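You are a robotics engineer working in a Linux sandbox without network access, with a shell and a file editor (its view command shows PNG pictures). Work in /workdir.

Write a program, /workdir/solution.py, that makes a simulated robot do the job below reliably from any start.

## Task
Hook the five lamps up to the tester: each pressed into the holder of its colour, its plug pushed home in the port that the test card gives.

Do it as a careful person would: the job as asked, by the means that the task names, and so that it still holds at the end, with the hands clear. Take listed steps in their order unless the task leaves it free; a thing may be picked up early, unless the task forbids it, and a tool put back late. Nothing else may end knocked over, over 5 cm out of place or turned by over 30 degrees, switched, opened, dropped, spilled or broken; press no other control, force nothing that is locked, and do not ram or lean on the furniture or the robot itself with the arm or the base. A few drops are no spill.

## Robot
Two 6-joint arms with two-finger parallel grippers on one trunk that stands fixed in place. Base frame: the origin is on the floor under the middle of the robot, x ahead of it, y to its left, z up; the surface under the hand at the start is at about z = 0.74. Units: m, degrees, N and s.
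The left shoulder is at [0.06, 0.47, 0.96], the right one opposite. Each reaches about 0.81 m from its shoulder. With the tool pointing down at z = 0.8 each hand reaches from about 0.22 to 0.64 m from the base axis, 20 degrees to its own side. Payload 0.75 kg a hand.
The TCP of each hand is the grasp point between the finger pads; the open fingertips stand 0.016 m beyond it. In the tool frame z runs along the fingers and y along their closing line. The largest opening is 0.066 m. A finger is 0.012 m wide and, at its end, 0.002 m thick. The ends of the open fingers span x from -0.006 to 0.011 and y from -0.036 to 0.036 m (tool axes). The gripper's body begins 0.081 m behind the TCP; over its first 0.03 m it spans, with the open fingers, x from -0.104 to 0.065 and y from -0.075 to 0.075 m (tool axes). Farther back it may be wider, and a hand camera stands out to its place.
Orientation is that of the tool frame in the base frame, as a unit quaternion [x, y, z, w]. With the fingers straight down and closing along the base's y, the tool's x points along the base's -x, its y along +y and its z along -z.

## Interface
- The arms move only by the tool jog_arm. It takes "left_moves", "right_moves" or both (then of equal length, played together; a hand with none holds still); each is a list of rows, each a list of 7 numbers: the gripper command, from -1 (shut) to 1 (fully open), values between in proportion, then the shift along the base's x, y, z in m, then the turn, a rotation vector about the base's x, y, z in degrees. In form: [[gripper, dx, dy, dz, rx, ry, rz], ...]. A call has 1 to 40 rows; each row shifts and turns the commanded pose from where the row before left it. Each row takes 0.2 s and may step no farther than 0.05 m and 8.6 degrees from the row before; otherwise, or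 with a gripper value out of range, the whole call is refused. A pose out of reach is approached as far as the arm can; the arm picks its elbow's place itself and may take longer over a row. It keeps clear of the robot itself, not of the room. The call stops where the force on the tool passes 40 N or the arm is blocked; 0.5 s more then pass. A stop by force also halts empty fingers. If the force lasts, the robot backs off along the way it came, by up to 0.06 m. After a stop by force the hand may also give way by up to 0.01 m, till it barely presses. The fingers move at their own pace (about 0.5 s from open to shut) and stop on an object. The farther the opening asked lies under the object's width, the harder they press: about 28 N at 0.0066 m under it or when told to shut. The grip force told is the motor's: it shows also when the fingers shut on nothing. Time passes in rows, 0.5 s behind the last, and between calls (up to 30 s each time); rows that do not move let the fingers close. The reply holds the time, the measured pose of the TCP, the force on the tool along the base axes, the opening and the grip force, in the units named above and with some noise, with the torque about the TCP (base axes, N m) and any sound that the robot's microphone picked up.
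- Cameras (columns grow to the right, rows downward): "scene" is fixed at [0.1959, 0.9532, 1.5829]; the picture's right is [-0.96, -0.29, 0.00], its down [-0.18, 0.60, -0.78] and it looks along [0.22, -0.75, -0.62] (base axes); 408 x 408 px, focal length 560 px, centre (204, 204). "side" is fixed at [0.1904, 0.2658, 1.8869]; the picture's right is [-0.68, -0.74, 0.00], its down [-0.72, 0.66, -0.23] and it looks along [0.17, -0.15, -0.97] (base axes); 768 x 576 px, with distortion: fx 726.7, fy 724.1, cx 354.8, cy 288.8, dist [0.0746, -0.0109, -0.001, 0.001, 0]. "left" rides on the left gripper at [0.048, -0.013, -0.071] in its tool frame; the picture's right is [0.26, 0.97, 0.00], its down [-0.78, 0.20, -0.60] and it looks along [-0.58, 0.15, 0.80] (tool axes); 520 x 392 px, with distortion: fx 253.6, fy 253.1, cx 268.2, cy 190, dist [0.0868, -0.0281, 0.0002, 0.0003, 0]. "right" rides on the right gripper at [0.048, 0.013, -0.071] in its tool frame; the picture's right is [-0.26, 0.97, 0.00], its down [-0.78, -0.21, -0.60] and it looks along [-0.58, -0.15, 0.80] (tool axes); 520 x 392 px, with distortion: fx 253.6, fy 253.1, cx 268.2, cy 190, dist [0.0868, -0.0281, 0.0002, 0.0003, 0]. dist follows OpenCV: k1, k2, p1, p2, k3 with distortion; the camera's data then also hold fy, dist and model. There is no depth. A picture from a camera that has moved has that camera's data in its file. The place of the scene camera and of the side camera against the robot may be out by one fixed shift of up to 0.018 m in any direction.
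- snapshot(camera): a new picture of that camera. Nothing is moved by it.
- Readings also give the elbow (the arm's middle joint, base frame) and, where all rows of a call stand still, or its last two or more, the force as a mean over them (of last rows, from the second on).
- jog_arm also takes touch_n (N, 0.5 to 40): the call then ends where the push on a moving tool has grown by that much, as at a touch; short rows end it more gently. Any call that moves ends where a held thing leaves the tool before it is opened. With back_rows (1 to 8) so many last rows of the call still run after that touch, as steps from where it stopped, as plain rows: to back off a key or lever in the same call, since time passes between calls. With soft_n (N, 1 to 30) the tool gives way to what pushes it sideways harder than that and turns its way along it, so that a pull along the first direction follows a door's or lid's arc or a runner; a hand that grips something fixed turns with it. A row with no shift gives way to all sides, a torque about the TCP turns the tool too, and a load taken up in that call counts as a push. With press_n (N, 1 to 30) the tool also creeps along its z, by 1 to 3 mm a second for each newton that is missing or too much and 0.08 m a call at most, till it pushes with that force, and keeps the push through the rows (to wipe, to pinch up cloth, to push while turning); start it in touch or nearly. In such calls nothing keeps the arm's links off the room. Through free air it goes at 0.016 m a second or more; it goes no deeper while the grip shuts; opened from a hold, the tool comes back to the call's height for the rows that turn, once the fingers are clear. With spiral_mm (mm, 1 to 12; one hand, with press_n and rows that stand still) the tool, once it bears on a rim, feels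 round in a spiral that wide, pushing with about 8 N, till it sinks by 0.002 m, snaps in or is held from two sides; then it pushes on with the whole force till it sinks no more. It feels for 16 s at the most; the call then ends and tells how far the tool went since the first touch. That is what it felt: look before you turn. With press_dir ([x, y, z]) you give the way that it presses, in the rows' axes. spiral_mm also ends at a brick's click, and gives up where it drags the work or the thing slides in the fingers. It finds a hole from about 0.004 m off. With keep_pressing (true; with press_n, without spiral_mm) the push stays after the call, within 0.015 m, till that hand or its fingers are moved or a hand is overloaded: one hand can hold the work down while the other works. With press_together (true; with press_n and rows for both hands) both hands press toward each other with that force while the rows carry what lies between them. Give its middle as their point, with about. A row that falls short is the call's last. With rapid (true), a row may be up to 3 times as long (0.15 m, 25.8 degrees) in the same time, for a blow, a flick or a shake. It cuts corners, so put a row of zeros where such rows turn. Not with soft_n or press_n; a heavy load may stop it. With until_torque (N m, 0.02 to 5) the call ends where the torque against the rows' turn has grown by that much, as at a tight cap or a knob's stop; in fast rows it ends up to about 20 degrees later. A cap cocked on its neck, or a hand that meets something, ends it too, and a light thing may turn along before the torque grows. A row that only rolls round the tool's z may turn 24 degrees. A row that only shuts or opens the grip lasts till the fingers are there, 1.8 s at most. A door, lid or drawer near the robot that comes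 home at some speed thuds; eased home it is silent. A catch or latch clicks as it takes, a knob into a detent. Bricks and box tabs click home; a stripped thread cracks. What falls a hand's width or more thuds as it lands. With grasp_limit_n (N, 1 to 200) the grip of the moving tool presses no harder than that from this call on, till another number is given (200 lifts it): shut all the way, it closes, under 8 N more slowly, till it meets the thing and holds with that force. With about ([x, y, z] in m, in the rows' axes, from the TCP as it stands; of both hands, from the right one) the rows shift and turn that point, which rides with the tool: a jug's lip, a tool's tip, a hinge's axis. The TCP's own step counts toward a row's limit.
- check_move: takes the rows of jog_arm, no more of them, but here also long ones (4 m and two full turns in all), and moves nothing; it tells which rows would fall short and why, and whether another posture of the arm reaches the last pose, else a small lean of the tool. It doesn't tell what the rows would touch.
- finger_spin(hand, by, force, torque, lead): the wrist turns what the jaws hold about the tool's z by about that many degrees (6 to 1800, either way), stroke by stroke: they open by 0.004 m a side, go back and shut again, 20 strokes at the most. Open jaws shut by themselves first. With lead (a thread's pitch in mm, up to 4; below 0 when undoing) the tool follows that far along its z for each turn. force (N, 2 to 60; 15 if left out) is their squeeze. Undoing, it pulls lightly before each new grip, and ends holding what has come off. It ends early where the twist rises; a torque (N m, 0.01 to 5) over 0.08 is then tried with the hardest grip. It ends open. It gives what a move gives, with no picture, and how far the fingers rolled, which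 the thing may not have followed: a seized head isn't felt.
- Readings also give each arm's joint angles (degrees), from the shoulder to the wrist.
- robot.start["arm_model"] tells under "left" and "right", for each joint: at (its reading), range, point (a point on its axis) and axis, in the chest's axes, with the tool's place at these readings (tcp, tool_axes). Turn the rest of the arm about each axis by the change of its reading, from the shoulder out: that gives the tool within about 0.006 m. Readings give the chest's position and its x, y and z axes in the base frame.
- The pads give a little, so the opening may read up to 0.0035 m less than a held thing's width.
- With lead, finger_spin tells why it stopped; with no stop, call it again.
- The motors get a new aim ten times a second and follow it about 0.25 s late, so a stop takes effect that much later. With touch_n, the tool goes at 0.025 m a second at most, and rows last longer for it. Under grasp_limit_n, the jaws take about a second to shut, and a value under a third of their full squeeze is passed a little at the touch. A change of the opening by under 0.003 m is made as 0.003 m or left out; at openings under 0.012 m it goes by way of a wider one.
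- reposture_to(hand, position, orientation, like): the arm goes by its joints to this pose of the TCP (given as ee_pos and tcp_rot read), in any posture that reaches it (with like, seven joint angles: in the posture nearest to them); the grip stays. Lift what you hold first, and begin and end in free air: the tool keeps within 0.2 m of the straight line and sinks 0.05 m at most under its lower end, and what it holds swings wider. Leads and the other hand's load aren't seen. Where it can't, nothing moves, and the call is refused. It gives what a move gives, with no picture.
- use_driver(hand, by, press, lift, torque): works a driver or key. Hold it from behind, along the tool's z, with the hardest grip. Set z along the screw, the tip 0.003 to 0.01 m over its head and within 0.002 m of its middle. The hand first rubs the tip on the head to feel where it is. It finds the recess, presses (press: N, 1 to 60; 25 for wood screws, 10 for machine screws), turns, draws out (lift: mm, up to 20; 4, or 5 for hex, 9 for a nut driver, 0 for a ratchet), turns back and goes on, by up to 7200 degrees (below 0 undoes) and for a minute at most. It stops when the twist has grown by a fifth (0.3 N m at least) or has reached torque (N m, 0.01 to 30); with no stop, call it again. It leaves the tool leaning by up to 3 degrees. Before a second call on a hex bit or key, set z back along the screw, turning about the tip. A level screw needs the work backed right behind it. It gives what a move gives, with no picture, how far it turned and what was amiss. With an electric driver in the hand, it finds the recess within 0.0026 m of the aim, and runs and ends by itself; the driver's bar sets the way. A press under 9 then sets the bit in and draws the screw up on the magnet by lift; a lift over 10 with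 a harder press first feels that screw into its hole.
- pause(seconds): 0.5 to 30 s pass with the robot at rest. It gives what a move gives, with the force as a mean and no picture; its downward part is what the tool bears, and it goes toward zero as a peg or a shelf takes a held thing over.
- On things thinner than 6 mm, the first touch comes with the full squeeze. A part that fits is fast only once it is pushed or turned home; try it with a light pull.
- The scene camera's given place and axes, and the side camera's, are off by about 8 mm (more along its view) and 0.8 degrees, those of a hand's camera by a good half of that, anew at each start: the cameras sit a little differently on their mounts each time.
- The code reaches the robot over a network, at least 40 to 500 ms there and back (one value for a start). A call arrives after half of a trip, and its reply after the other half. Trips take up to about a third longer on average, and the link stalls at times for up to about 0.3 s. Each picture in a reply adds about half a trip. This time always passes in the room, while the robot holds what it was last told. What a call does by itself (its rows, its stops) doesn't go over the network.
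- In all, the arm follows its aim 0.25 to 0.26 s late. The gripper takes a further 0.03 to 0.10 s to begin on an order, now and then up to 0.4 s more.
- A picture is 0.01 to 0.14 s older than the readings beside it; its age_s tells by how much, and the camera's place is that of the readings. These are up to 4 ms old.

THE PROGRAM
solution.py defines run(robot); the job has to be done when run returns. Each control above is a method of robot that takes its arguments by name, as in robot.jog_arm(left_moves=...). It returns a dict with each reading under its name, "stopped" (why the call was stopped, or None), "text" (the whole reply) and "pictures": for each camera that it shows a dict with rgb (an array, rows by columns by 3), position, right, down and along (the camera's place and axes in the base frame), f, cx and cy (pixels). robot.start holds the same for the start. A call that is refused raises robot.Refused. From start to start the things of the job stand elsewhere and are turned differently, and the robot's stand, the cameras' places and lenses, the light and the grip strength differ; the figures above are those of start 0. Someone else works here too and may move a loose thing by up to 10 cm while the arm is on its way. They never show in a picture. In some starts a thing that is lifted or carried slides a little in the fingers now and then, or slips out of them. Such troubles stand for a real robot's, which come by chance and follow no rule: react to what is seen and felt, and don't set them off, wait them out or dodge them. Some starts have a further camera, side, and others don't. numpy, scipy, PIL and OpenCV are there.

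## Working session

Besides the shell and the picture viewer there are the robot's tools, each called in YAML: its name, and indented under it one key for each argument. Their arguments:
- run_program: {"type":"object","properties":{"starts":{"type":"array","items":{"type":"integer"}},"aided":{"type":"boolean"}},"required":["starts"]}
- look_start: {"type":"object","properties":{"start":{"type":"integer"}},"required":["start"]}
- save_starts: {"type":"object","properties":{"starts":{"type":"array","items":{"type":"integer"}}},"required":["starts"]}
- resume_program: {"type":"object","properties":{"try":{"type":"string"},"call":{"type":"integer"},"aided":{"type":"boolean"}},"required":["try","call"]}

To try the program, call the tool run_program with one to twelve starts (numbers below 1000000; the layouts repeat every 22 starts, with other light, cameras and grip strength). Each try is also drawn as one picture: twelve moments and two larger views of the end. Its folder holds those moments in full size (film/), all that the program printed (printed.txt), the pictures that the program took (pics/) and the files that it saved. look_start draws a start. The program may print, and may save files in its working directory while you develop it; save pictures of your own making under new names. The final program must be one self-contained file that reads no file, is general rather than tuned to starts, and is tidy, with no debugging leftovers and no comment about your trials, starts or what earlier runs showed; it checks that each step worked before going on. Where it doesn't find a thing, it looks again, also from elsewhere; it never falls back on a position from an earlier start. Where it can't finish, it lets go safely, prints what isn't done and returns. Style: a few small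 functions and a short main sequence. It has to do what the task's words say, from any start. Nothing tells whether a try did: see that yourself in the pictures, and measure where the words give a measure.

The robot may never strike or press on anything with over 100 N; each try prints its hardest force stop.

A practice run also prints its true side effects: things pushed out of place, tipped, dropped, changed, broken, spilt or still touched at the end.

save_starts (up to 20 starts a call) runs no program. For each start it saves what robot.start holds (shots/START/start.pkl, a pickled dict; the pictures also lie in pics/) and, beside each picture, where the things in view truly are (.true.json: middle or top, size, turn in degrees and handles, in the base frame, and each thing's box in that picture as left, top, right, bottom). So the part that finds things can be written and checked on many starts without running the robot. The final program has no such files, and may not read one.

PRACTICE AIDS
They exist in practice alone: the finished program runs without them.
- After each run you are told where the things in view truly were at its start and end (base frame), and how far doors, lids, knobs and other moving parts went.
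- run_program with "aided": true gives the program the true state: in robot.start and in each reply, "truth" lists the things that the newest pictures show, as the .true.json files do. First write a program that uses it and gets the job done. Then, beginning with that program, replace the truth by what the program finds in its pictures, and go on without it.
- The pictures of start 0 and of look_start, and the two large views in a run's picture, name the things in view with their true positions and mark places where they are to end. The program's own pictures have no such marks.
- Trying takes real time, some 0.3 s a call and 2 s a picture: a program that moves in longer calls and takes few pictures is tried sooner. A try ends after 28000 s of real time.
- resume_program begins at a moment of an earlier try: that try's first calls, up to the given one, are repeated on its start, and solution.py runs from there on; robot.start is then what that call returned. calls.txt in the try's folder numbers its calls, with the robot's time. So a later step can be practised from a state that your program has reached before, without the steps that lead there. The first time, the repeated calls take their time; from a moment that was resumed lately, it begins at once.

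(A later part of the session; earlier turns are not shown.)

```bash
cd /workdir; cat w/p1_see.py w/p2_card.py
```

```text
"""Hooks five lamps up to the tester: each lamp into the holder of its colour, then its plug into the port on the card.

Everything is found with the hand cameras and measured anew by the hand that works on it, because the arms'
readings are only good locally. Poses are 4 x 4 matrices in the base frame. A lamp's or plug's own frame has
its origin where the pin leaves the body, and the pin points along x; a socket's frame is that of the thing at home in it.
"""
import contextlib
import itertools

import cv2
import numpy as np
from scipy.optimize import linear_sum_assignment
from scipy.spatial.transform import Rotation

X, Y, Z = np.eye(3)
inv, norm = np.linalg.inv, np.linalg.norm

TABLE, RACK_TOP, TESTER_TOP, CLEAR = 0.74, 0.762, 0.795, 0.91
PITCH, LEAD, TRAIL, PATIENCE = 0.048, 0.35, 0.32, 3600
PAINT = {'orange': np.array([245, 150, 35.]), 'red': np.array([200, 40, 40.]), 'white': np.array([225, 232, 235.]),
         'blue': np.array([40, 90, 215.]), 'green': np.array([40, 160, 70.])}
PALEST = {'orange': 0.58, 'red': 0.4, 'blue': 0.48, 'green': 0.3}
CASE, DARK, ANY = np.array([85, 98, 118.]), -np.ones(3), np.zeros(3)
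FINGER_HULLS = [np.array(corners) / 1000 for corners in (
    [[9.5, -1, 17], [-3, -1, 17], [9.5, 3, 17], [-25, 6.5, -52], [17, 25, -32], [3.5, 9.5, -68]],
    [[x, y, z] for x, z in ((20, -61.5), (26.5, -50.5), (23.5, -42.5), (16, -38)) for y in (16, 29)],
    [[22, 5.8, -30], [18, 30.5, -38], [14, 34, -107], [22, 9.8, -79], [-55, 7.5, -65]])]


# ---------------------------------------------------------------- geometry

def pose(p=(0, 0, 0), R=np.eye(3)):
    M = np.eye(4)
    M[:3, :3], M[:3, 3] = R, p
    return M


def turn(axes, *degrees):
    return pose(R=Rotation.from_euler(axes, np.squeeze(degrees), degrees=True).as_matrix())


def nudge(x):
    return pose(x[:3], Rotation.from_rotvec(x[3:]).as_matrix())


def gap(A, B):
    """The shift and the rotation vector (base axes) that lead from pose A to pose B."""
    return np.r_[B[:3, 3] - A[:3, 3], Rotation.from_matrix(B[:3, :3] @ A[:3, :3].T).as_rotvec()]


def apart(A, B):
    return norm(A[:3, 3] - B[:3, 3])


def place(M, points):
    return np.asarray(points) @ M[:3, :3].T + M[:3, 3]


def unit(v):
    return v / np.maximum(norm(v, axis=-1, keepdims=True), 1e-12)


def heading(v):
    return np.degrees(np.arctan2(v[1], v[0]))


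def grid(*axes):
    return np.stack(np.meshgrid(*axes, indexing='ij'), -1)


def ramp(value, zero, one):
    return np.clip((value - zero) / (one - zero), 0, 1)


def leaning(yaw, tilt):
    """A tool that points down, with its tip tilted towards the heading yaw and its camera behind."""
    return turn('ZY', yaw, 180 - tilt)


def upright(M):
    return M[2, 0] < -0.7


def back(distance):
    return pose(-distance * Z)


def pointing(p, axis):
    """The pose at p whose x lies along the axis and whose y is level."""
    side = unit(np.cross(Z if abs(axis[2]) < 0.7 else X, axis))
    return pose(p, np.c_[axis, side, np.cross(axis, side)])


# ---------------------------------------------------------------- pictures

def sample(image, uv):
    flat = np.ascontiguousarray(uv, np.float32).reshape(-1, 2)
    rows = np.resize(flat, (len(flat) // 1000 + 1, 1000, 2))
    values = cv2.remap(image, rows, None, cv2.INTER_LINEAR, borderMode=cv2.BORDER_REPLICATE)
    return values.reshape(-1, *image.shape[2:])[:len(flat)].reshape(uv.shape[:-1] + image.shape[2:])


def tint(colour):
    return ANY if colour == 'white' else PAINT[colour] - PAINT[colour].mean()


def likeness(rgb, colour):
    """How much colours look like a paint or like the tester's 'case', from 0 to 1."""
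    grey = rgb.mean(-1)
    hue = rgb - grey[..., None]
    richness = norm(hue, axis=-1) / (grey + 5)
    if colour == 'case':
        return ramp((rgb[..., 2] - rgb[..., 0]) / (grey + 5), -0.03, 0.07) * ramp(richness, 0.55, 0.4) * ramp(grey, 160, 135) * ramp(grey, 40, 60)
    if colour == 'white':
        return ramp(richness, 0.25, 0.15) * ramp(grey, 110, 150)
    return ramp(unit(hue) @ unit(tint(colour)), 0.9, 0.96) * ramp(richness - PALEST[colour], 0, 0.2)


def camera_of(picture):
    return pose(picture['position'], Rotation.from_matrix(np.c_[picture['right'], picture['down'], picture['along']]).as_matrix())


class View:
    """A hand camera's picture, with the camera's pose and the part of it that the fingers leave free."""

    def __init__(self, picture, camera):
        self.rgb = cv2.GaussianBlur(picture['rgb'].astype(np.float32), (0, 0), 0.7)
        self.camera, self.eye = camera, camera[:3, 3]
        self.f = np.array([picture['f'], picture.get('fy', picture['f'])])
        self.centre = np.array([picture['cx'], picture['cy']])
        self.dist = np.array(picture.get('dist', np.zeros(5)), float)
        self.free = np.ones(self.rgb.shape[:2], np.float32)
        self.free[:3] = self.free[-3:] = self.free[:, :3] = self.free[:, -3:] = 0

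    def project(self, points):
        P = place(inv(self.camera), points)
        xy = P[..., :2] / np.maximum(P[..., 2:], 0.005)
        r2 = np.minimum((xy ** 2).sum(-1, keepdims=True), 2.5)
        k1, k2, p1, p2 = self.dist[:4]
        return (xy * (1 + k1 * r2 + k2 * r2 ** 2 + 2 * (xy @ [[p2], [p1]])) + r2 * [p2, p1]) * self.f + self.centre

    def hide(self, corners):
        cv2.fillConvexPoly(self.free, cv2.convexHull(self.project(corners).round().astype(np.int32)), 0)

    def expose(self):
        self.rgb *= np.clip(190 / np.percentile(self.rgb.mean(2)[self.free > 0], 88), 0.6, 1.6)

    def shows(self, colour):
        """The likeness of each pixel to a colour; hidden ones get a low value."""
        return np.where(self.free > 0, likeness(self.rgb, colour), 0.2).astype(np.float32)

    def marks(self):
        """How much each pixel stands out from its surroundings; hidden ones get a middling value."""
        return np.where(self.free > 0, ramp(norm(self.rgb - cv2.blur(self.rgb, (31, 31)), axis=2), 15, 50), 0.4).astype(np.float32)

    def at(self, image, points):
        return sample(image, self.project(points))


# ---------------------------------------------------------------- fitting outlines

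def edge(points, outward, contrast):
    """Outline samples: place, direction, outward direction, and the colour inside less that outside."""
    n = len(points) - 1
    return np.c_[(points[1:] + points[:-1]) / 2, unit(np.diff(points, axis=0)), np.broadcast_to(outward, (n, 3)), np.tile(unit(contrast), (n, 1))]


def line(a, b, outward, n, contrast):
    return edge(np.linspace(a, b, n + 1), outward, contrast)


def arc(centre, radius, a, b, n, contrast, span=180, outward=None):
    t = np.radians(np.linspace(-span, span, n + 1))
    d = np.outer(np.cos(t), a) + np.outer(np.sin(t), b)
    return edge(centre + radius / np.cos((t[1] - t[0]) / 2) * d, d[1:] + d[:-1] if outward is None else outward, contrast)


def outline(view, model, M):
    """The samples of a model at pose M, with their pixels, their normals and whether they are in sight."""
    E = model(place(inv(M), view.eye))
    uv, along, out = (view.project(place(M, E[:, :3] + d)) for d in (0, 1e-4 * E[:, 3:6], 1e-4 * E[:, 6:9]))
    n = unit((along - uv)[:, ::-1] * [1, -1])
    n *= np.where((n * (out - uv)).sum(1) < 0, -1, 1)[:, None]
    return E, uv, n, sample(view.free, uv) > 0.9


def strength(step, contrast):
    """How well a step in colour suits an edge's contrast; a contrast of zero is suited by any step."""
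    return np.where(contrast.any(-1), (step * contrast).sum(-1), norm(3 * step - 2 * step.mean(-1, keepdims=True), axis=-1))


def search(view, model, guess, sigma):
    """The rough pose, as a nudge of the guess, at which the model's outline shows the most contrast."""
    rng = np.random.default_rng(0)
    x, spread = np.zeros(6), np.diag(sigma ** 2)
    shade = np.log(view.rgb + 15) * 60
    size = norm(sigma[:3]) * view.f[0] / max(apart(view.camera, guess), 0.05)
    for reach in np.geomspace(np.clip(size / 2, 3, 12), 2, 5):
        E, _, n, _ = outline(view, model, guess @ nudge(x))
        xs = rng.multivariate_normal(x, spread, 800)
        uv = view.project(place(guess, E[:, :3] @ Rotation.from_rotvec(xs[:, 3:]).as_matrix().transpose(0, 2, 1) + xs[:, None, :3]))
        score = sum(np.clip(strength(sample(shade, uv - k * n) - sample(shade, uv + k * n), E[:, 9:]), -20, 60) for k in (reach, reach / 3))
        best = xs[np.argsort(-(score * sample(view.free, uv)).sum(1))[:40]]
        x, spread = best[:15].mean(0), 1.5 * np.cov(best.T)
    return x


def nearest_edges(view, uv, n, contrast, reach):
    """How far along its normal each sample's edge lies in the picture (pixels), and how steep it is."""
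    s = np.arange(-reach - 1, reach + 1.01, 0.5)
    profile = sample(view.rgb, uv[:, None] + s[:, None] * n[:, None])
    slope = strength(profile[:, :-2] - profile[:, 2:], contrast[:, None]) * np.maximum(130 / (profile.mean((1, 2)) + 20), 1)[:, None]
    a, b, c = slope[:, :-2], slope[:, 1:-1], slope[:, 2:]
    merit = np.where((b >= a) & (b > c), np.minimum(b, 40) * np.exp(-0.5 * (s[2:-2] / reach) ** 2), 0)
    k, i = np.arange(len(uv)), merit.argmax(1)
    a, b, c = a[k, i], b[k, i], c[k, i]
    return s[2:-2][i] + 0.25 * (a - c) / np.minimum(a - 2 * b + c, -1e-6), b * (merit.max(1) > 0)


def refine(view, model, guess, sigma, x):
    """Draws the outline to the nearest edges. Gives the nudge and how many samples found theirs, of how many in sight."""
    for reach in (5, 3, 2, 2):
        E, uv, n, seen = outline(view, model, guess @ nudge(x))
        offset, slope = nearest_edges(view, uv, n, E[:, 9:], reach)
        found = uv + offset[:, None] * n
        trust = np.minimum(slope / 25, 1) * (seen & (slope > 5))

        def miss(x):
            return ((view.project(place(guess @ nudge(x), E[:, :3])) - found) * n).sum(1)

        J = (np.stack([miss(x + d) for d in 1e-5 * np.eye(6)], 1) - miss(x)[:, None]) / 1e-5
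        for _ in range(3):
            r = miss(x)
            w = 2 * trust / (1 + (3.5 * r / reach) ** 2)
            x = x - np.linalg.solve(J.T @ (J * w[:, None]) + np.diag(sigma ** -2), J.T @ (w * r) + x / sigma ** 2)
    return x, int(((trust > 0) & (abs(miss(x)) < 1.2)).sum()), int(seen.sum())


def fit(view, model, guess, sigma, least=0.5):
    """Lays a model's outline on the picture's edges; sigma is the doubt about the guess (mm and degrees, in its own axes).
    Gives the pose, or None if less than the least share of the outline finds an edge, and that share."""
    sigma = np.r_[np.divide(sigma[:3], 1000), np.radians(sigma[3:])]

    def best(*starts):
        return max((refine(view, model, guess, sigma, x) for x in starts), key=lambda result: result[1] - norm(result[0] / sigma) ** 2)
    x = best(np.zeros(6), search(view, model, guess, sigma))[0]
    nearer = 0.07 * np.r_[place(inv(guess), view.eye) - x[:3], 0, 0, 0]
    x, hits, seen = best(x, x + nearer, x - nearer)
    return guess @ nudge(x) if hits >= max(least * seen, 20) else None, hits / (seen + 5)


def finger_model(opening, origin):
    parts = []
    for s in (-1, 1):
        a, b = np.array([[0.0085, s * (opening / 2 + 0.0006), 0.016], [-0.0016, s * (opening / 2 + 0.0003), 0.0152]]) - origin
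        parts += [line(a, b, [0, -s, 1], 8, DARK), line(a, a + [0.0059, s * 0.0136, -0.03], X, 25, DARK),
                  line(b, b + [-0.018, s * 0.005, -0.05], [-1, -s, 0], 25, DARK)]
    return lambda eye: np.vstack(parts)


# ---------------------------------------------------------------- the tester

def holder(k):
    """The k-th holder from the left in the tester's frame: the middle of its top, x to its back and y to the left."""
    return pose([0, (2 - k) * PITCH, 0.0016]) @ turn('Y', 90)


def port(k):
    return pose([-0.0565, (2 - k) * PITCH, -0.0288])


def lettering(middle, up, left, right, n):
    """The outline of a block of light print: its two sides and, with n samples each, its top and bottom."""
    sides = [line(middle + y * Y - 0.8 * up, middle + y * Y + 0.8 * up, s * Y, 5, -DARK) for y, s in ((left, 1), (right, -1))]
    return sides + [line(middle + left * Y + s * up, middle + right * Y + s * up, s * up, n, -DARK) for s in (-1, 1)]


def tester_model(colours, in_the_way):
    """The tester's outline, less what is hidden behind some balls (middle and radius, in the tester's frame)."""
    top = [line([-0.056, -0.125, -0.0542], [-0.056, 0.125, -0.0542], [-1, 0, -1], 60, DARK),
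           line([0.0544, -0.125, -0.001], [0.0544, 0.125, -0.001], [1, 0, 1], 30, DARK)]
    front = []
    for k, colour in enumerate(colours):
        middle, narrow = (2 - k) * PITCH * Y, 0.0012 * (k == 0)
        top += [arc(middle, 0.01805, X, Y, 28, PAINT[colour] - CASE), arc(middle + 0.0004 * Z, 0.00425, X, Y, 8, DARK)]
        top += lettering(middle - 0.0423 * X, 0.009 * X, 0.005 - 2.2 * narrow, 1.2 * narrow - 0.0045, 2)
        front += [arc(place(port(k), 0.0011 * X), radius, Y, Z, 12, shade) for radius, shade in ((0.00296, DARK), (0.00416, -DARK))]
        for word in ((0.0171 - narrow, -0.006 - narrow, 6), (-0.0108 - narrow, narrow / 2 - 0.0163, 1)):
            front += lettering(middle + [-0.0554, 0, -0.0096], 0.0058 * Z, *word)

    def model(eye):
        ends = [line([-0.05, s * 0.1292, -0.001], [0.05, s * 0.1292, -0.001], s * Y, 12, DARK) for s in (-1, 1) if s * eye[1] < 0.12]
        ends += [line([-0.054, s * 0.129, -0.005], [-0.054, s * 0.129, -0.046], s * Y, 12, DARK) for s in (-1, 1) if s * eye[1] < 0.12 and eye[0] < -0.08]
        E = np.vstack(top + ends + (front if eye[0] < -0.1 and eye[2] < 0.15 else []))
        for middle, radius in in_the_way:
            E = E[norm(np.cross(unit(E[:, :3] - eye), middle - eye), axis=1) > radius]
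        return E
    return model


ON_DISCS = [arc(holder(k)[:3, 3], 0.013, X, Y, 6, ANY)[:, :3] for k in range(5)]
ON_CASE = grid([-0.017, 0.017], PITCH * np.arange(-2.5, 3), [0]).reshape(-1, 3)


def swing_tester(view, M, colours):
    """The pose M, swung about the camera till most of the discs and of the case lie on their colours."""
    angles = np.radians(np.arange(-14, 14.1, 0.7))
    poses = np.array([view.camera @ nudge(np.r_[0, 0, 0, a, b, 0]) for a in angles for b in angles]) @ inv(view.camera) @ M

    def share(colour, points):
        return view.at(view.shows(colour), points @ poses[:, :3, :3].swapaxes(1, 2) + poses[:, None, :3, 3]).mean(1)
    return poses[np.argmax(sum(map(share, colours, ON_DISCS)) * share('case', ON_CASE))]


def spot_tester(view, colours=None):
    """The pose at which five discs in a row show on the case, and their colours; None if there is none."""
    paints = {colour: view.shows(colour) for colour in PAINT}
    discs = [paints[colour] for colour in colours] if colours else [np.max(list(paints.values()), 0)] * 5
    case = view.shows('case')
    spots = grid(np.arange(0.28, 0.72, 0.004), np.arange(-0.36, 0.36, 0.004), TESTER_TOP + np.array([-0.01, 0, 0.01])).reshape(-1, 1, 3)
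    spots = spots[view.at(cv2.blur(case, (91, 91)), spots)[:, 0] > 0.15]
    best, M = 0.25, None
    for yaw in range(-45, 46, 3) if len(spots) else ():
        R = turn('Z', yaw)
        rings = np.array([view.at(discs[k], spots + place(R, ON_DISCS[k])).mean(1) for k in range(5)])
        score = np.sqrt(rings.mean(0) * rings.min(0)) * view.at(case, spots + place(R, ON_CASE)).mean(1)
        if score.max() > best:
            best, M = score.max(), pose(spots[score.argmax(), 0]) @ R
    if M is None or colours:
        return M, colours
    match = np.array([[view.at(paints[colour], place(M, ON_DISCS[k])).mean() for colour in PAINT] for k in range(5)])
    rows, order = linear_sum_assignment(-match)
    return (M, [list(PAINT)[i] for i in order]) if match[rows, order].min() > 0.45 else (None, None)


# ---------------------------------------------------------------- lamps and plugs

class Thing:
    """A lamp or a plug. PAINTED, BLACK and their surroundings are points with z towards the camera."""

    def __init__(self, colour):
        self.colour, self.name = colour, f'{colour} {type(self).__name__.lower()}'
        self.pose = self.seat = self.home = None
        self.handled = self.snapped = self.done = False
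        self.proud, self.failures = 0, []

    def at_home(self):
        """Whether its pin is in the right socket, however deep."""
        return self.seat is not None and apart(self.seat, self.home) < 0.001

    def swivel(self, axes, *degrees):
        """A turn about the place where the fingers hold it."""
        return pose(self.STATION * X) @ turn(axes, *degrees) @ pose(-self.STATION * X)

    def balls(self):
        """Its body as a row of balls (middle and radius) in the tester's frame, if it sits in a socket."""
        return [] if self.seat is None else [(place(self.seat, x * X), 0.6 * self.WIDTH) for x in np.arange(-0.003, -0.028, -0.008)]

    def box(self, M):
        """The room that it takes up at pose M, with a plug's stiff end of lead: the pose of the middle and the half sizes."""
        return M @ pose(-self.LENGTH / 2 * X), np.array([self.LENGTH, self.WIDTH, self.WIDTH]) / 2

    def looks(self, view, spots, axis, paint):
        """How well the picture suits this thing with its painted part at each of the spots."""
        towards = view.eye - spots
        up = unit(towards - np.outer(towards @ axis, axis))
        frames = np.stack([np.broadcast_to(axis, up.shape), np.cross(up, axis), up], 1)

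        def values(image, points):
            return view.at(image, spots[:, None] + (points - self.MIDDLE).reshape(-1, 3) @ frames)
        painted, beside = values(view.rgb, self.PAINTED).mean(1, keepdims=True), values(view.rgb, self.BY_PAINTED)
        distinct = ramp(norm(beside - painted, axis=2), 10, 30) * ramp(beside.max(2), 40, 70)
        dark = ramp(values(view.rgb, self.BLACK).mean((1, 2)) / (values(view.rgb, self.BY_BLACK).mean((1, 2)) + 1), 0.85, 0.3)
        alike = values(paint, self.PAINTED).mean(1) - 0.8 * (self.colour != 'white') * values(paint, self.BY_PAINTED).mean(1)
        return np.maximum(alike, 0) ** 2 * distinct.mean(1) ** 2 * dark * values(view.free, self.BLACK).min(1)

    def candidates(self, view, allowed):
        """The likeliest poses of this thing in the picture."""
        paint, grey, found = view.shows(self.colour), view.rgb.mean(2), []
        black = ((grey < 0.6 * cv2.blur(grey, (31, 31))) * view.free).astype(np.float32)
        for level, axes in self.RESTS:
            spots = grid(np.arange(0.15, 0.75, 0.002), np.arange(-0.58, 0.58, 0.002), [level])[:, :, 0]
            by_black = cv2.dilate(view.at(black, spots), np.ones((23, 23))) > 0.5
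            spots = spots[by_black & (view.at(cv2.blur(paint, (3, 3)), spots) > 0.7)]
            spots = spots[allowed(spots, level)]
            if len(spots):
                scores = np.array([self.looks(view, spots, axis, paint) for axis in axes])
                for _ in range(3):
                    a, i = np.unravel_index(scores.argmax(), scores.shape)
                    found.append((scores[a, i], pointing(spots[i], axes[a]) @ pose(-self.MIDDLE)))
                    scores[:, norm(spots - spots[i], axis=1) < 0.02] = 0
        return [M for score, M in sorted(found, key=lambda item: -item[0])[:4] if score > 0.05]

    def locate(self, view, guess, sigma):
        return fit(view, self.model, guess, sigma)

    def measure(self, view, guess, sigma):
        """This thing's pose near the guess, or None if its outline or its colour doesn't show there, and how sure that is (about 1 is sure)."""
        M, share = self.locate(view, guess, sigma)
        if M is not None:
            skin = self.MIDDLE + 0.4 * self.WIDTH * unit(place(inv(M), view.eye) * [0, 1, 1]) + np.outer([-0.006, -0.002, 0.002], X)
            if likeness(view.at(view.rgb, place(M, skin)) * 1.3, self.colour).max() > 0.3:
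                return M, share + 0.4 * self.looks(view, place(M, [self.MIDDLE]), M[:3, 0], view.shows(self.colour))[0]
        return None, 0

    def grip(self, angle, lying):
        """The tool's pose in this thing's frame, with the pads on its axis, or as much higher as the table demands."""
        G = pose(self.STATION * X) @ leaning(0, angle) @ pose([-0.0025, 0, -0.01])
        up = np.sign(np.cos(np.radians(angle)))
        lowest = (up * place(G, [[0.011, 0, 0.018], [-0.006, 0, 0.018]])[:, 2]).min()
        return pose(lying * up * max(0.002 - self.WIDTH / 2 - lowest, 0) * Z) @ G


LEVEL_AXES = [turn('Z', yaw)[:3, 0] for yaw in range(0, 360, 12)]


class Lamp(Thing):
    WIDTH, WIDEST, LENGTH, PIN, ENTERED, STATION, BEST_AIM = 0.021, 0.023, 0.038, 0.0137, 0.0045, -0.017, [0, -0.7]
    ANGLES = {110: 0.15, 115: 0, 120: 0, 125: 0.03, 130: 0.08, 135: 0.15, 140: 0.25, 145: 0.4, 150: 0.6, 165: 50, 180: 50, 195: 50}
    MIDDLE = -0.029 * X
    PAINTED = grid([-0.033, -0.028], [-0.004, 0, 0.004], [0.005])
    BY_PAINTED = np.r_[grid([-0.034, -0.027], [-0.016, 0.016], [0]).reshape(-1, 3), [[-0.047, 0, 0]]]
    BLACK = grid([-0.015, -0.009, -0.004], [-0.006, 0, 0.006], [0.009])
    BY_BLACK = grid([-0.015, -0.006], [-0.016, 0.016], [0])
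    RESTS = [(RACK_TOP + 0.029, [-Z]), (TESTER_TOP + 0.029, [-Z]), (TABLE + 0.0105, LEVEL_AXES), (TESTER_TOP + 0.0105, LEVEL_AXES)]

    def locate(self, view, guess, sigma):
        """The lead leaves a lamp along -z; on one that lies, that is the side which shows darker."""
        M, share = super().locate(view, guess if upright(guess) else pointing(guess[:3, 3], guess[:3, 0]), sigma)
        if M is None or upright(M):
            return M, share
        stub = grid([-0.0075, -0.0055], [0], [-0.013, -0.016, -0.019])
        return min((M @ turn('X', roll) for roll in (-90, 90)), key=lambda M: view.at(view.rgb, place(M, stub)).mean()), share

    def model(self, eye):
        body, dome, neck, crown = 0.0102, 0.00955, -0.02255 * X, -0.02755 * X
        a, glass = unit(eye * [0, 1, 1]), tint(self.colour) if norm(eye) > 0.15 else ANY    # from near by, the dome mirrors the gripper
        b, half = np.cross(a, X), np.arccos(min(body / norm(eye[1:]), 1))
        parts = [arc(0 * X, body, a, b, 20, DARK, np.degrees(half), a + X), arc(neck, dome, a, b, 20, PAINT[self.colour], np.degrees(half), a + X)]
        for s in (-1, 1):
            d = a * np.cos(half) + s * b * np.sin(half)
            parts += [line(body * d, body * d + neck, d, 12, DARK), line(dome * d + neck, dome * d + crown, d, 4, glass)]
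        if eye[0] > 0.02:
            parts += [line(0.002 * X + 0.003 * d, 0.012 * X + 0.003 * d, d, 8, ANY) for d in (b, -b)]
            parts[0] = arc(0 * X, body, -a, b, 20, DARK, 180 - np.degrees(half))
        e = eye - crown
        k = min(dome / norm(e), 0.9)
        return np.vstack(parts + [arc(crown + k * k * e, dome * np.sqrt(1 - k * k), np.cross(unit(e), b), b, 24, glass, 85)])


class Plug(Thing):
    WIDTH, WIDEST, LENGTH, PIN, ENTERED, STATION, BEST_AIM = 0.012, 0.0165, 0.05, 0.009, 0.0022, -0.017, [0, 0.3]
    ANGLES = {20: 0.2, 25: 0.03, 30: 0, 35: 0.2, 40: 0.6, 10: 50, 0: 50, -15: 50, 170: 50, 180: 50, 195: 50, 210: 50}
    MIDDLE = -0.013 * X
    PAINTED = grid([-0.021, -0.016, -0.01, -0.005], [-0.003, 0.003], [0.004])
    BY_PAINTED = np.r_[grid([-0.02, -0.013, -0.006], [-0.013, 0.013], [0]).reshape(-1, 3), [[0.015, 0, 0], [0.019, 0, 0]]]
    BLACK = np.r_[grid([-0.031, -0.034], [-0.0015, 0.0015], [0.001]).reshape(-1, 3), [[-0.039, 0, 0], [-0.043, 0, 0]]]
    BY_BLACK = grid([-0.04, -0.033], [-0.009, 0.009], [0])
    RESTS = [(TABLE + 0.006, LEVEL_AXES), (TESTER_TOP + 0.006, LEVEL_AXES)]

    def locate(self, view, guess, sigma):
        """A loose plug may lie on an edge or stand on its nose, which shows only from near by. Its roll is left out, as the fingers undo it."""
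        M, share = super().locate(view, guess, sigma)
        if self.seat is not None:
            return M, share
        pitch = -np.degrees(np.arcsin(guess[2, 0]))
        for pitch, roll in itertools.product((pitch, 30 * (pitch < 15)), (0, 45)) if apart(view.camera, guess) < 0.25 else ():
            if share < 0.82:
                attitude = pose(place(guess, self.MIDDLE)) @ turn('ZYX', heading(guess[:3, 0]), pitch, roll) @ pose(-self.MIDDLE)
                M, share = max((M, share), super().locate(view, attitude, [4, 4, 5, 8, 6, 8]), key=lambda item: item[1] + 0.03 * (item[0] is M))
        return M if M is None else pointing(M[:3, 3], M[:3, 0]), share

    def model(self, eye):
        half, rounding, pin = np.array([0.0114, 0.0044, 0.0044]), 0.0015, 0.00225
        eye, parts = eye - self.MIDDLE, []
        for d, corner in itertools.product(np.eye(3), itertools.product((-1, 1), repeat=3)):
            if d @ corner > 0 and (1 - d) @ (eye * corner > half) == 1:
                middle = (1 - d) * corner * half
                out = unit(np.cross(d, eye - middle))
                middle += rounding * out * np.sign(out @ middle)
                before_case = self.colour == 'white' and middle[0] > 0.01 and norm(eye) < 0.11
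                parts.append(line(middle - half * d, middle + half * d, middle, 16 if d[0] else 7, -DARK if before_case else tint(self.colour)))
        up = unit(eye * [0, 1, 1])
        side = np.cross(X, up)
        for d in (side, -side):
            parts += [line(-0.013 * X + 0.0039 * d, -0.023 * X + 0.0025 * d, d, 10, DARK), line(0.013 * X + pin * d, 0.0205 * X + pin * d, d, 6, ANY)]
        parts.append(arc(0.0205 * X, pin, np.cross(unit(eye - 0.0205 * X), side), side, 6, ANY, 80))
        if eye[0] < -0.013:
            parts.append(arc(-0.013 * X, 0.0039, up, side, 10, -PAINT[self.colour], 80, up + X))
        E = np.vstack(parts)
        spans = np.sort((np.array([-half, half])[:, None] - eye) / (E[:, :3] - eye + 1e-12), axis=0)
        E[:, :3] += self.MIDDLE
        return E[spans[0].max(1) > np.minimum(spans[1].min(1), 1)]


# ---------------------------------------------------------------- the card

DIGITS = """
..####  .####.  .####.  ...##.  ######
######  ##..##  ##..##  ..###.  ##....
######  ##..##  ##..##  ..###.  ##....
...###  ....##  ....##  .####.  #####.
...###  ...###  ..###.  .#.##.  ##..##
...###  ..###.  ....##  ##.##.  ....##
...###  .###..  ##..##  ######  ##..##
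...###  ###...  ##..##  ######  ##..##
...###  ######  .####.  ...##.  .####.
"""


def card_face(view, tester, yaw):
    """The picture as if taken square on to a card that leans behind the tester, a pixel to the millimetre, and where it is not hidden."""
    M = pose([tester[0, 3] + 0.135, tester[1, 3], TABLE]) @ turn('ZY', yaw, 30)
    uv = view.project(place(M, grid([0], np.arange(0.4, -0.4, -0.001), np.arange(0.4, -0.08, -0.001))[0].swapaxes(0, 1)))
    return sample(view.rgb, uv), sample(view.free, uv) > 0.9


def blobs(mask):
    _, labels, stats, middles = cv2.connectedComponentsWithStats(mask.astype(np.uint8))
    return [(*stats[i], middles[i], labels[y:y + h, x:x + w] == i) for i, (x, y, w, h, area) in enumerate(stats) if i and area > 40]


def column_error(points, rows):
    """How far points are from standing in these rows of an evenly spaced column, as a share of the spacing."""
    slope, start = np.polyfit(rows, points, 1)
    return norm(points - start - np.outer(rows, slope), axis=1).max() / norm(slope) if 30 < slope[1] < 90 and abs(slope[0]) < 0.6 * slope[1] else 1


def read_dots(face, seen):
    """The colours of the rows from the top down, or None. The white dot is told by the place that the others leave for it."""
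    paper, dots = (likeness(face * 1.3, 'white') > 0.5) | ~seen, []
    for colour in PALEST:
        rounds = [(middle, colour) for x, y, w, h, area, middle, _ in blobs((likeness(face, colour) > 0.5) & seen)
                  if 15 < min(w, h) and max(w, h) < 65 and area > 0.65 * w * h and paper[[y, y, y + h - 1, y + h - 1], [x, x + w - 1] * 2].sum() > 2]
        dots += rounds[:1]
    if len(dots) < 4:
        return None
    dots.sort(key=lambda dot: dot[0][1])
    points, colours = np.array([dot[0] for dot in dots]), [dot[1] for dot in dots]
    for white in range(5):
        rows = np.delete(np.arange(5), white)
        x, y = np.polyval(np.polyfit(rows, points, 1), white).round().astype(int)
        patch = np.s_[max(y - 8, 0):y + 9, max(x - 8, 0):x + 9]
        if column_error(points, rows) < 0.15 and paper[patch].mean() > 0.9:
            return colours[:white] + ['white'] + colours[white:] if seen[patch].any() else None


def read_digits(face, seen):
    """How sure the reading is, and the port numbers from the top down: the last glyph of each row, matched with the digits."""
    grey = face.mean(2)
    ink = (grey < 0.55 * cv2.blur(cv2.dilate(grey, np.ones((31, 31))), (15, 15))) | ~seen
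    shapes = np.array([[[c == '#' for c in word] for word in row.split()] for row in DIGITS.strip().split('\n')], np.float32).swapaxes(0, 1)
    shapes = unit((shapes - shapes.mean((1, 2), keepdims=True)).reshape(5, -1))
    glyphs = []
    for x, y, w, h, _, middle, mask in blobs(ink):
        band = ink[y + h // 4:y + h - h // 4]
        if 15 < h < 55 and 0.2 * h < w < 0.9 * h and x > h and band[:, x - h:x].mean() > 0.1 and not band[:, x + w:x + w + h // 3].any():
            small = cv2.resize(mask.astype(np.float32), (6, 9), interpolation=cv2.INTER_AREA).ravel()
            glyphs.append((np.array([x + w, y + h / 2]), shapes @ unit(small - small.mean())))
    best = (0, None)
    for five in itertools.combinations(sorted(sorted(glyphs, key=lambda g: -g[1].max())[:12], key=lambda g: g[0][1]), 5):
        if column_error(np.array([g[0] for g in five]), np.arange(5)) < 0.2:
            match = np.array([g[1] for g in five])
            rows, digits = linear_sum_assignment(-match)
            best = max(best, (match[rows, digits].min(), list(digits)), key=lambda item: item[0])
    return best
```

```bash
cd /workdir; cat w/p3_arm.py
```

```text
# ---------------------------------------------------------------- the arms

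class Setback(Exception):
    """A step that did not go as planned."""


def split(step, stride=0.03):
    n = int(max(norm(step[:3]) / stride, np.degrees(norm(step[3:])) / 8.4)) + 1
    return [step / n] * n


class Arm:
    JOINTS = [0, 1, 3, 4, 5, 6]
    LOW, HIGH = np.array([[-170, -95, 20, -150, 12, -165], [170, 62, 168, 150, 120, 165]])
    PLAY = np.radians([0.9, 2.2, 1.1])                  # how far friction lets a big joint's aim go to and fro without moving it
    GIVE = np.radians([0.5, 0.32, 0.38, 3, 0.65, 3])    # how far each joint gives for one N m

    def __init__(self, robot, side):
        self.robot, self.side = robot, side
        model, chest = robot.start['arm_model'][side], np.array(robot.start['chest position'])
        self.zero = np.radians(model['at'])[self.JOINTS]
        self.points, self.axes = np.array(model['point'])[self.JOINTS] + chest, unit(np.array(model['axis'])[self.JOINTS])
        self.tool = pose(model['tcp'] + chest, Rotation.from_matrix(np.transpose(model['tool_axes'])).as_matrix())
        self.shoulder = self.points[1]
        self.grip, self.held, self.push, self.other = 1.0, None, 0 * X, None
        self.snapped, self.snaps = False, 0
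        self.note(robot.start)
        self.mount = inv(self.pose) @ camera_of(robot.start['pictures'][side])
        self.true_mount = None
        self.rest = pose([0.3, 1.1 * self.shoulder[1], 1.0]) @ leaning(0, 0)

    def note(self, reply):
        def get(name):
            return np.array(reply[f'{self.side}_{name}'])
        self.pose = pose(get('ee_pos'), Rotation.from_quat(get('tcp_rot')).as_matrix())
        self.joints, self.opening = np.radians(get('joint angles'))[self.JOINTS], float(get('opening'))
        self.force, self.elbow, self.time = get('ft_force'), get('elbow'), reply['time']

    def listen(self, reply):
        """Notes a snap, and counts the things that have snapped in less those that have popped out again."""
        heard = str(reply.get('heard'))
        for arm in (self, self.other):
            arm.snapped |= 'snap' in heard
            arm.snaps += heard.count('snap') - heard.count('pop')
        return reply

    def forward(self, q):
        """The tool's pose at these joint angles, and how it moves with each of them."""
        M, axes, points = np.eye(4), [], []
        for axis, point, R in zip(self.axes, self.points, Rotation.from_rotvec(self.axes * (q - self.zero)[:, None]).as_matrix()):
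            axes.append(M[:3, :3] @ axis)
            points.append(place(M, point))
            M = M @ pose(point - R @ point, R)
        M = M @ self.tool
        return M, np.r_[np.cross(axes, M[:3, 3] - np.array(points)).T, np.transpose(axes)]

    def jacobian(self):
        return self.forward(self.joints)[1]

    def solve(self, tools):
        """The joint angles for each of some tool poses, with the elbow up and the wrist bent down."""
        elbow, wrist = self.points[2], self.points[4]
        a, b = norm(elbow - self.shoulder), norm(wrist - elbow)

        def angles(d):
            r = np.clip(norm(d, axis=1), abs(a - b) + 0.001, a + b - 1e-9)
            return np.c_[np.arctan2(d[:, 1], d[:, 0]) * np.sign(self.axes[0, 2]),
                         -np.arcsin(unit(d)[:, 2]) - np.arccos((a * a + r * r - b * b) / (2 * a * r)), -np.arccos((a * a + b * b - r * r) / (2 * a * b))]
        turns = angles((tools @ inv(self.tool) @ np.r_[wrist, 1])[:, :3] - self.shoulder) - angles(wrist[None] - self.shoulder)
        R = Rotation.from_rotvec(turns[:, :1] * self.axes[0]) * Rotation.from_rotvec(turns[:, 1:] @ self.axes[1:3])
        straight, J = self.forward(np.r_[self.zero[:3], 0, 0, 0])
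        F = np.c_[J[3:, 3:5], np.cross(J[3:, 3], J[3:, 4])]
        return np.c_[self.zero[:3] + turns, Rotation.from_matrix(F.T @ R.inv().as_matrix() @ tools[:, :3, :3] @ straight[:3, :3].T @ F).as_euler('XYX')]

    def strain(self, tools):
        """A cost for each tool pose that grows towards the joints' limits and the singular postures; 1 at the edge of what works."""
        q = np.degrees(self.solve(tools))
        beyond = np.minimum(np.maximum(self.LOW - q, q - self.HIGH), 40)
        return (np.exp(beyond / 10) + (np.maximum(beyond, 0) / 4) ** 2).sum(1)

    def stiffness(self, way):
        """How much the force reading grows as the aim shifts this way while the joints stick (N/m)."""
        J = self.jacobian()
        return norm(np.linalg.solve(J.T, np.linalg.solve(J, np.r_[way, 0, 0, 0]) / self.GIVE)[:3])

    def command(self, control, **arguments):
        try:
            reply = self.listen(control(**arguments))
        except self.robot.Refused as refusal:
            raise Setback(f'a move of the {self.side} arm was refused') from refusal
        self.note(reply)
        self.other.note(reply)
        if reply['stopped']:
            self.push = self.other.push = 0 * X
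            raise Setback(f'the {self.side} arm was stopped')

    def jog(self, steps):
        """Moves the aim by these steps: shifts, or shifts and turns."""
        rows = [[self.grip, *map(float, np.r_[step[:3], np.degrees(step[3:]), np.zeros(6 - len(step))])] for step in steps]
        for first in range(0, len(rows), 40):
            self.command(self.robot.jog_arm, **{self.side + '_moves': rows[first:first + 40]})

    def go(self, target, within=0.01):
        for _ in range(3):
            step = gap(self.pose, target)
            if norm(step[:3]) > within or np.degrees(norm(step[3:])) > 4:
                self.jog(split(step))

    def run_up(self, way, straight):
        """Shifts that take up the play of each big joint in the sense in which it turns along the way, and then go straight along it."""
        turns = inv(self.jacobian())[:3, :3]
        rate = turns @ way
        sweep = np.linalg.solve(turns, np.sign(rate) * np.maximum(self.PLAY - straight * abs(rate), 0.004 * abs(rate)))
        return [share * sweep for share in (0.5, 0.3, 0.2)] + split(straight * way, 0.005)

    def step(self, step, run_up):
        """Makes a step by way of a run-up. After the same run-up the joints' friction leaves the tool the same way off its aim."""
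        self.jog(split(step - np.r_[sum(run_up), np.zeros(len(step) - 3)]) + [0 * X] + run_up)

    def land(self, target, run_up, within):
        """Goes to a pose with some precision, or to just above what is in the way. Small turns are left out, because the arm makes them in jumps."""
        for attempt in range(4):
            step, height = gap(self.pose, target), self.pose[2, 3]
            turned = np.degrees(norm(step[3:])) > 1.5
            if turned or norm(step[:3]) > within:
                self.step(step if turned else step[:3], run_up)
                if attempt and step[2] < -0.0015 and abs(self.pose[2, 3] - height) < 0.0004:
                    self.step((0.001 - 2 * step[2]) * Z, run_up)
                    break
        return apart(self.pose, target)

    def swing_to(self, target):
        """The largest turn of a joint between its present angle and that for the target (degrees)."""
        return np.degrees(abs(self.solve(target[None])[0] - self.joints)).max()

    def unwind(self, target):
        """Brings a wrist that has flipped over back into its usual posture, high above the target."""
        high = pose(max(CLEAR + 0.07 - target[2, 3], 0) * Z) @ target
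        self.jog(split(max(CLEAR + 0.07 - self.pose[2, 3], 0) * Z))
        self.command(self.robot.reposture_to, hand=self.side, position=high[:3, 3].tolist(), orientation=Rotation.from_matrix(high[:3, :3]).as_quat().tolist(),
                     like=np.insert(np.degrees(self.solve(high[None])[0]), 2, 0).tolist())

    def travel(self, target, within=0.015):
        """Goes to a pose above the things, turning as even joint motion would, which keeps the wrist from flipping."""
        if self.joints[4] < 0:
            with contextlib.suppress(Setback):
                self.unwind(target)
        up, over = (pose(max(CLEAR - M[2, 3], 0) * Z) @ M for M in (self.pose, target))
        start, end = self.solve(np.array([up, over]))
        way, swing = over[:3, 3] - up[:3, 3], np.degrees(abs(end - start))
        shares = np.linspace(0, 1, int(max(norm(way) / 0.03, swing.sum() / 14, swing.max() / 8)) + 2)[1:-1]
        path = [self.pose, up, *(pose(up[:3, 3] + t * way, self.forward(start + t * (end - start))[0][:3, :3]) for t in shares), over, target]
        self.jog([row for step in map(gap, path, path[1:]) if step.any() for row in split(step)])
        self.go(target, within)

    def bear(self, push, shift=0 * X, then=()):
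        """Pushes straight with this force, by aiming as far beyond the tool as the joints give under it."""
        tool, J = self.forward(self.joints)
        old, new = (gap(tool, self.forward(self.joints + self.GIVE * (force @ J[:3]))[0]) for force in (self.push, push))
        self.push = push
        self.jog([*split(new - old + np.r_[shift, 0, 0, 0], 0.006), *then])

    def boxes(self):
        """The room that the hand and the forearm take up, as boxes."""
        wrist = place(self.pose, -0.2 * Z)
        forearm = pointing((wrist + self.elbow) / 2, unit(wrist - self.elbow)), [norm(wrist - self.elbow) / 2, 0.045, 0.045]
        return [(self.pose @ pose([0, 0, -0.03]), [0.02, 0.035, 0.045]), (self.pose @ pose([-0.02, 0, -0.11]), [0.09, 0.078, 0.035]),
                (self.pose @ back(0.18), [0.045, 0.045, 0.07]), forearm]

    def set_opening(self, opening):
        grip = float(np.clip(opening / 0.033 - 1, -1, 1))
        if grip != self.grip:
            self.grip = grip
            self.jog([np.zeros(6)])

    def look(self):
        picture = self.listen(self.robot.snapshot(camera=self.side))['pictures'][self.side]
        self.pose = camera_of(picture) @ inv(self.mount)
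        if self.true_mount is None:
            self.calibrate(View(picture, camera_of(picture)))
        view = View(picture, self.pose @ (self.mount if self.true_mount is None else self.true_mount))
        for side, hull in itertools.product((-1, 1), FINGER_HULLS):
            view.hide(place(self.pose, (hull + [0, self.opening / 2, 0]) * [1, side, 1]))
        view.expose()
        return view

    def calibrate(self, view):
        """Finds where the camera truly sits on the gripper, from where the fingers show."""
        pivot = pose(self.mount[:3, 3])
        fingers, _ = fit(view, finger_model(self.opening, pivot[:3, 3]), self.pose @ pivot, [5, 5, 5, 0.25, 0.25, 0.25], 0.7)
        if fingers is not None:
            self.true_mount = pivot @ inv(fingers) @ view.camera
```

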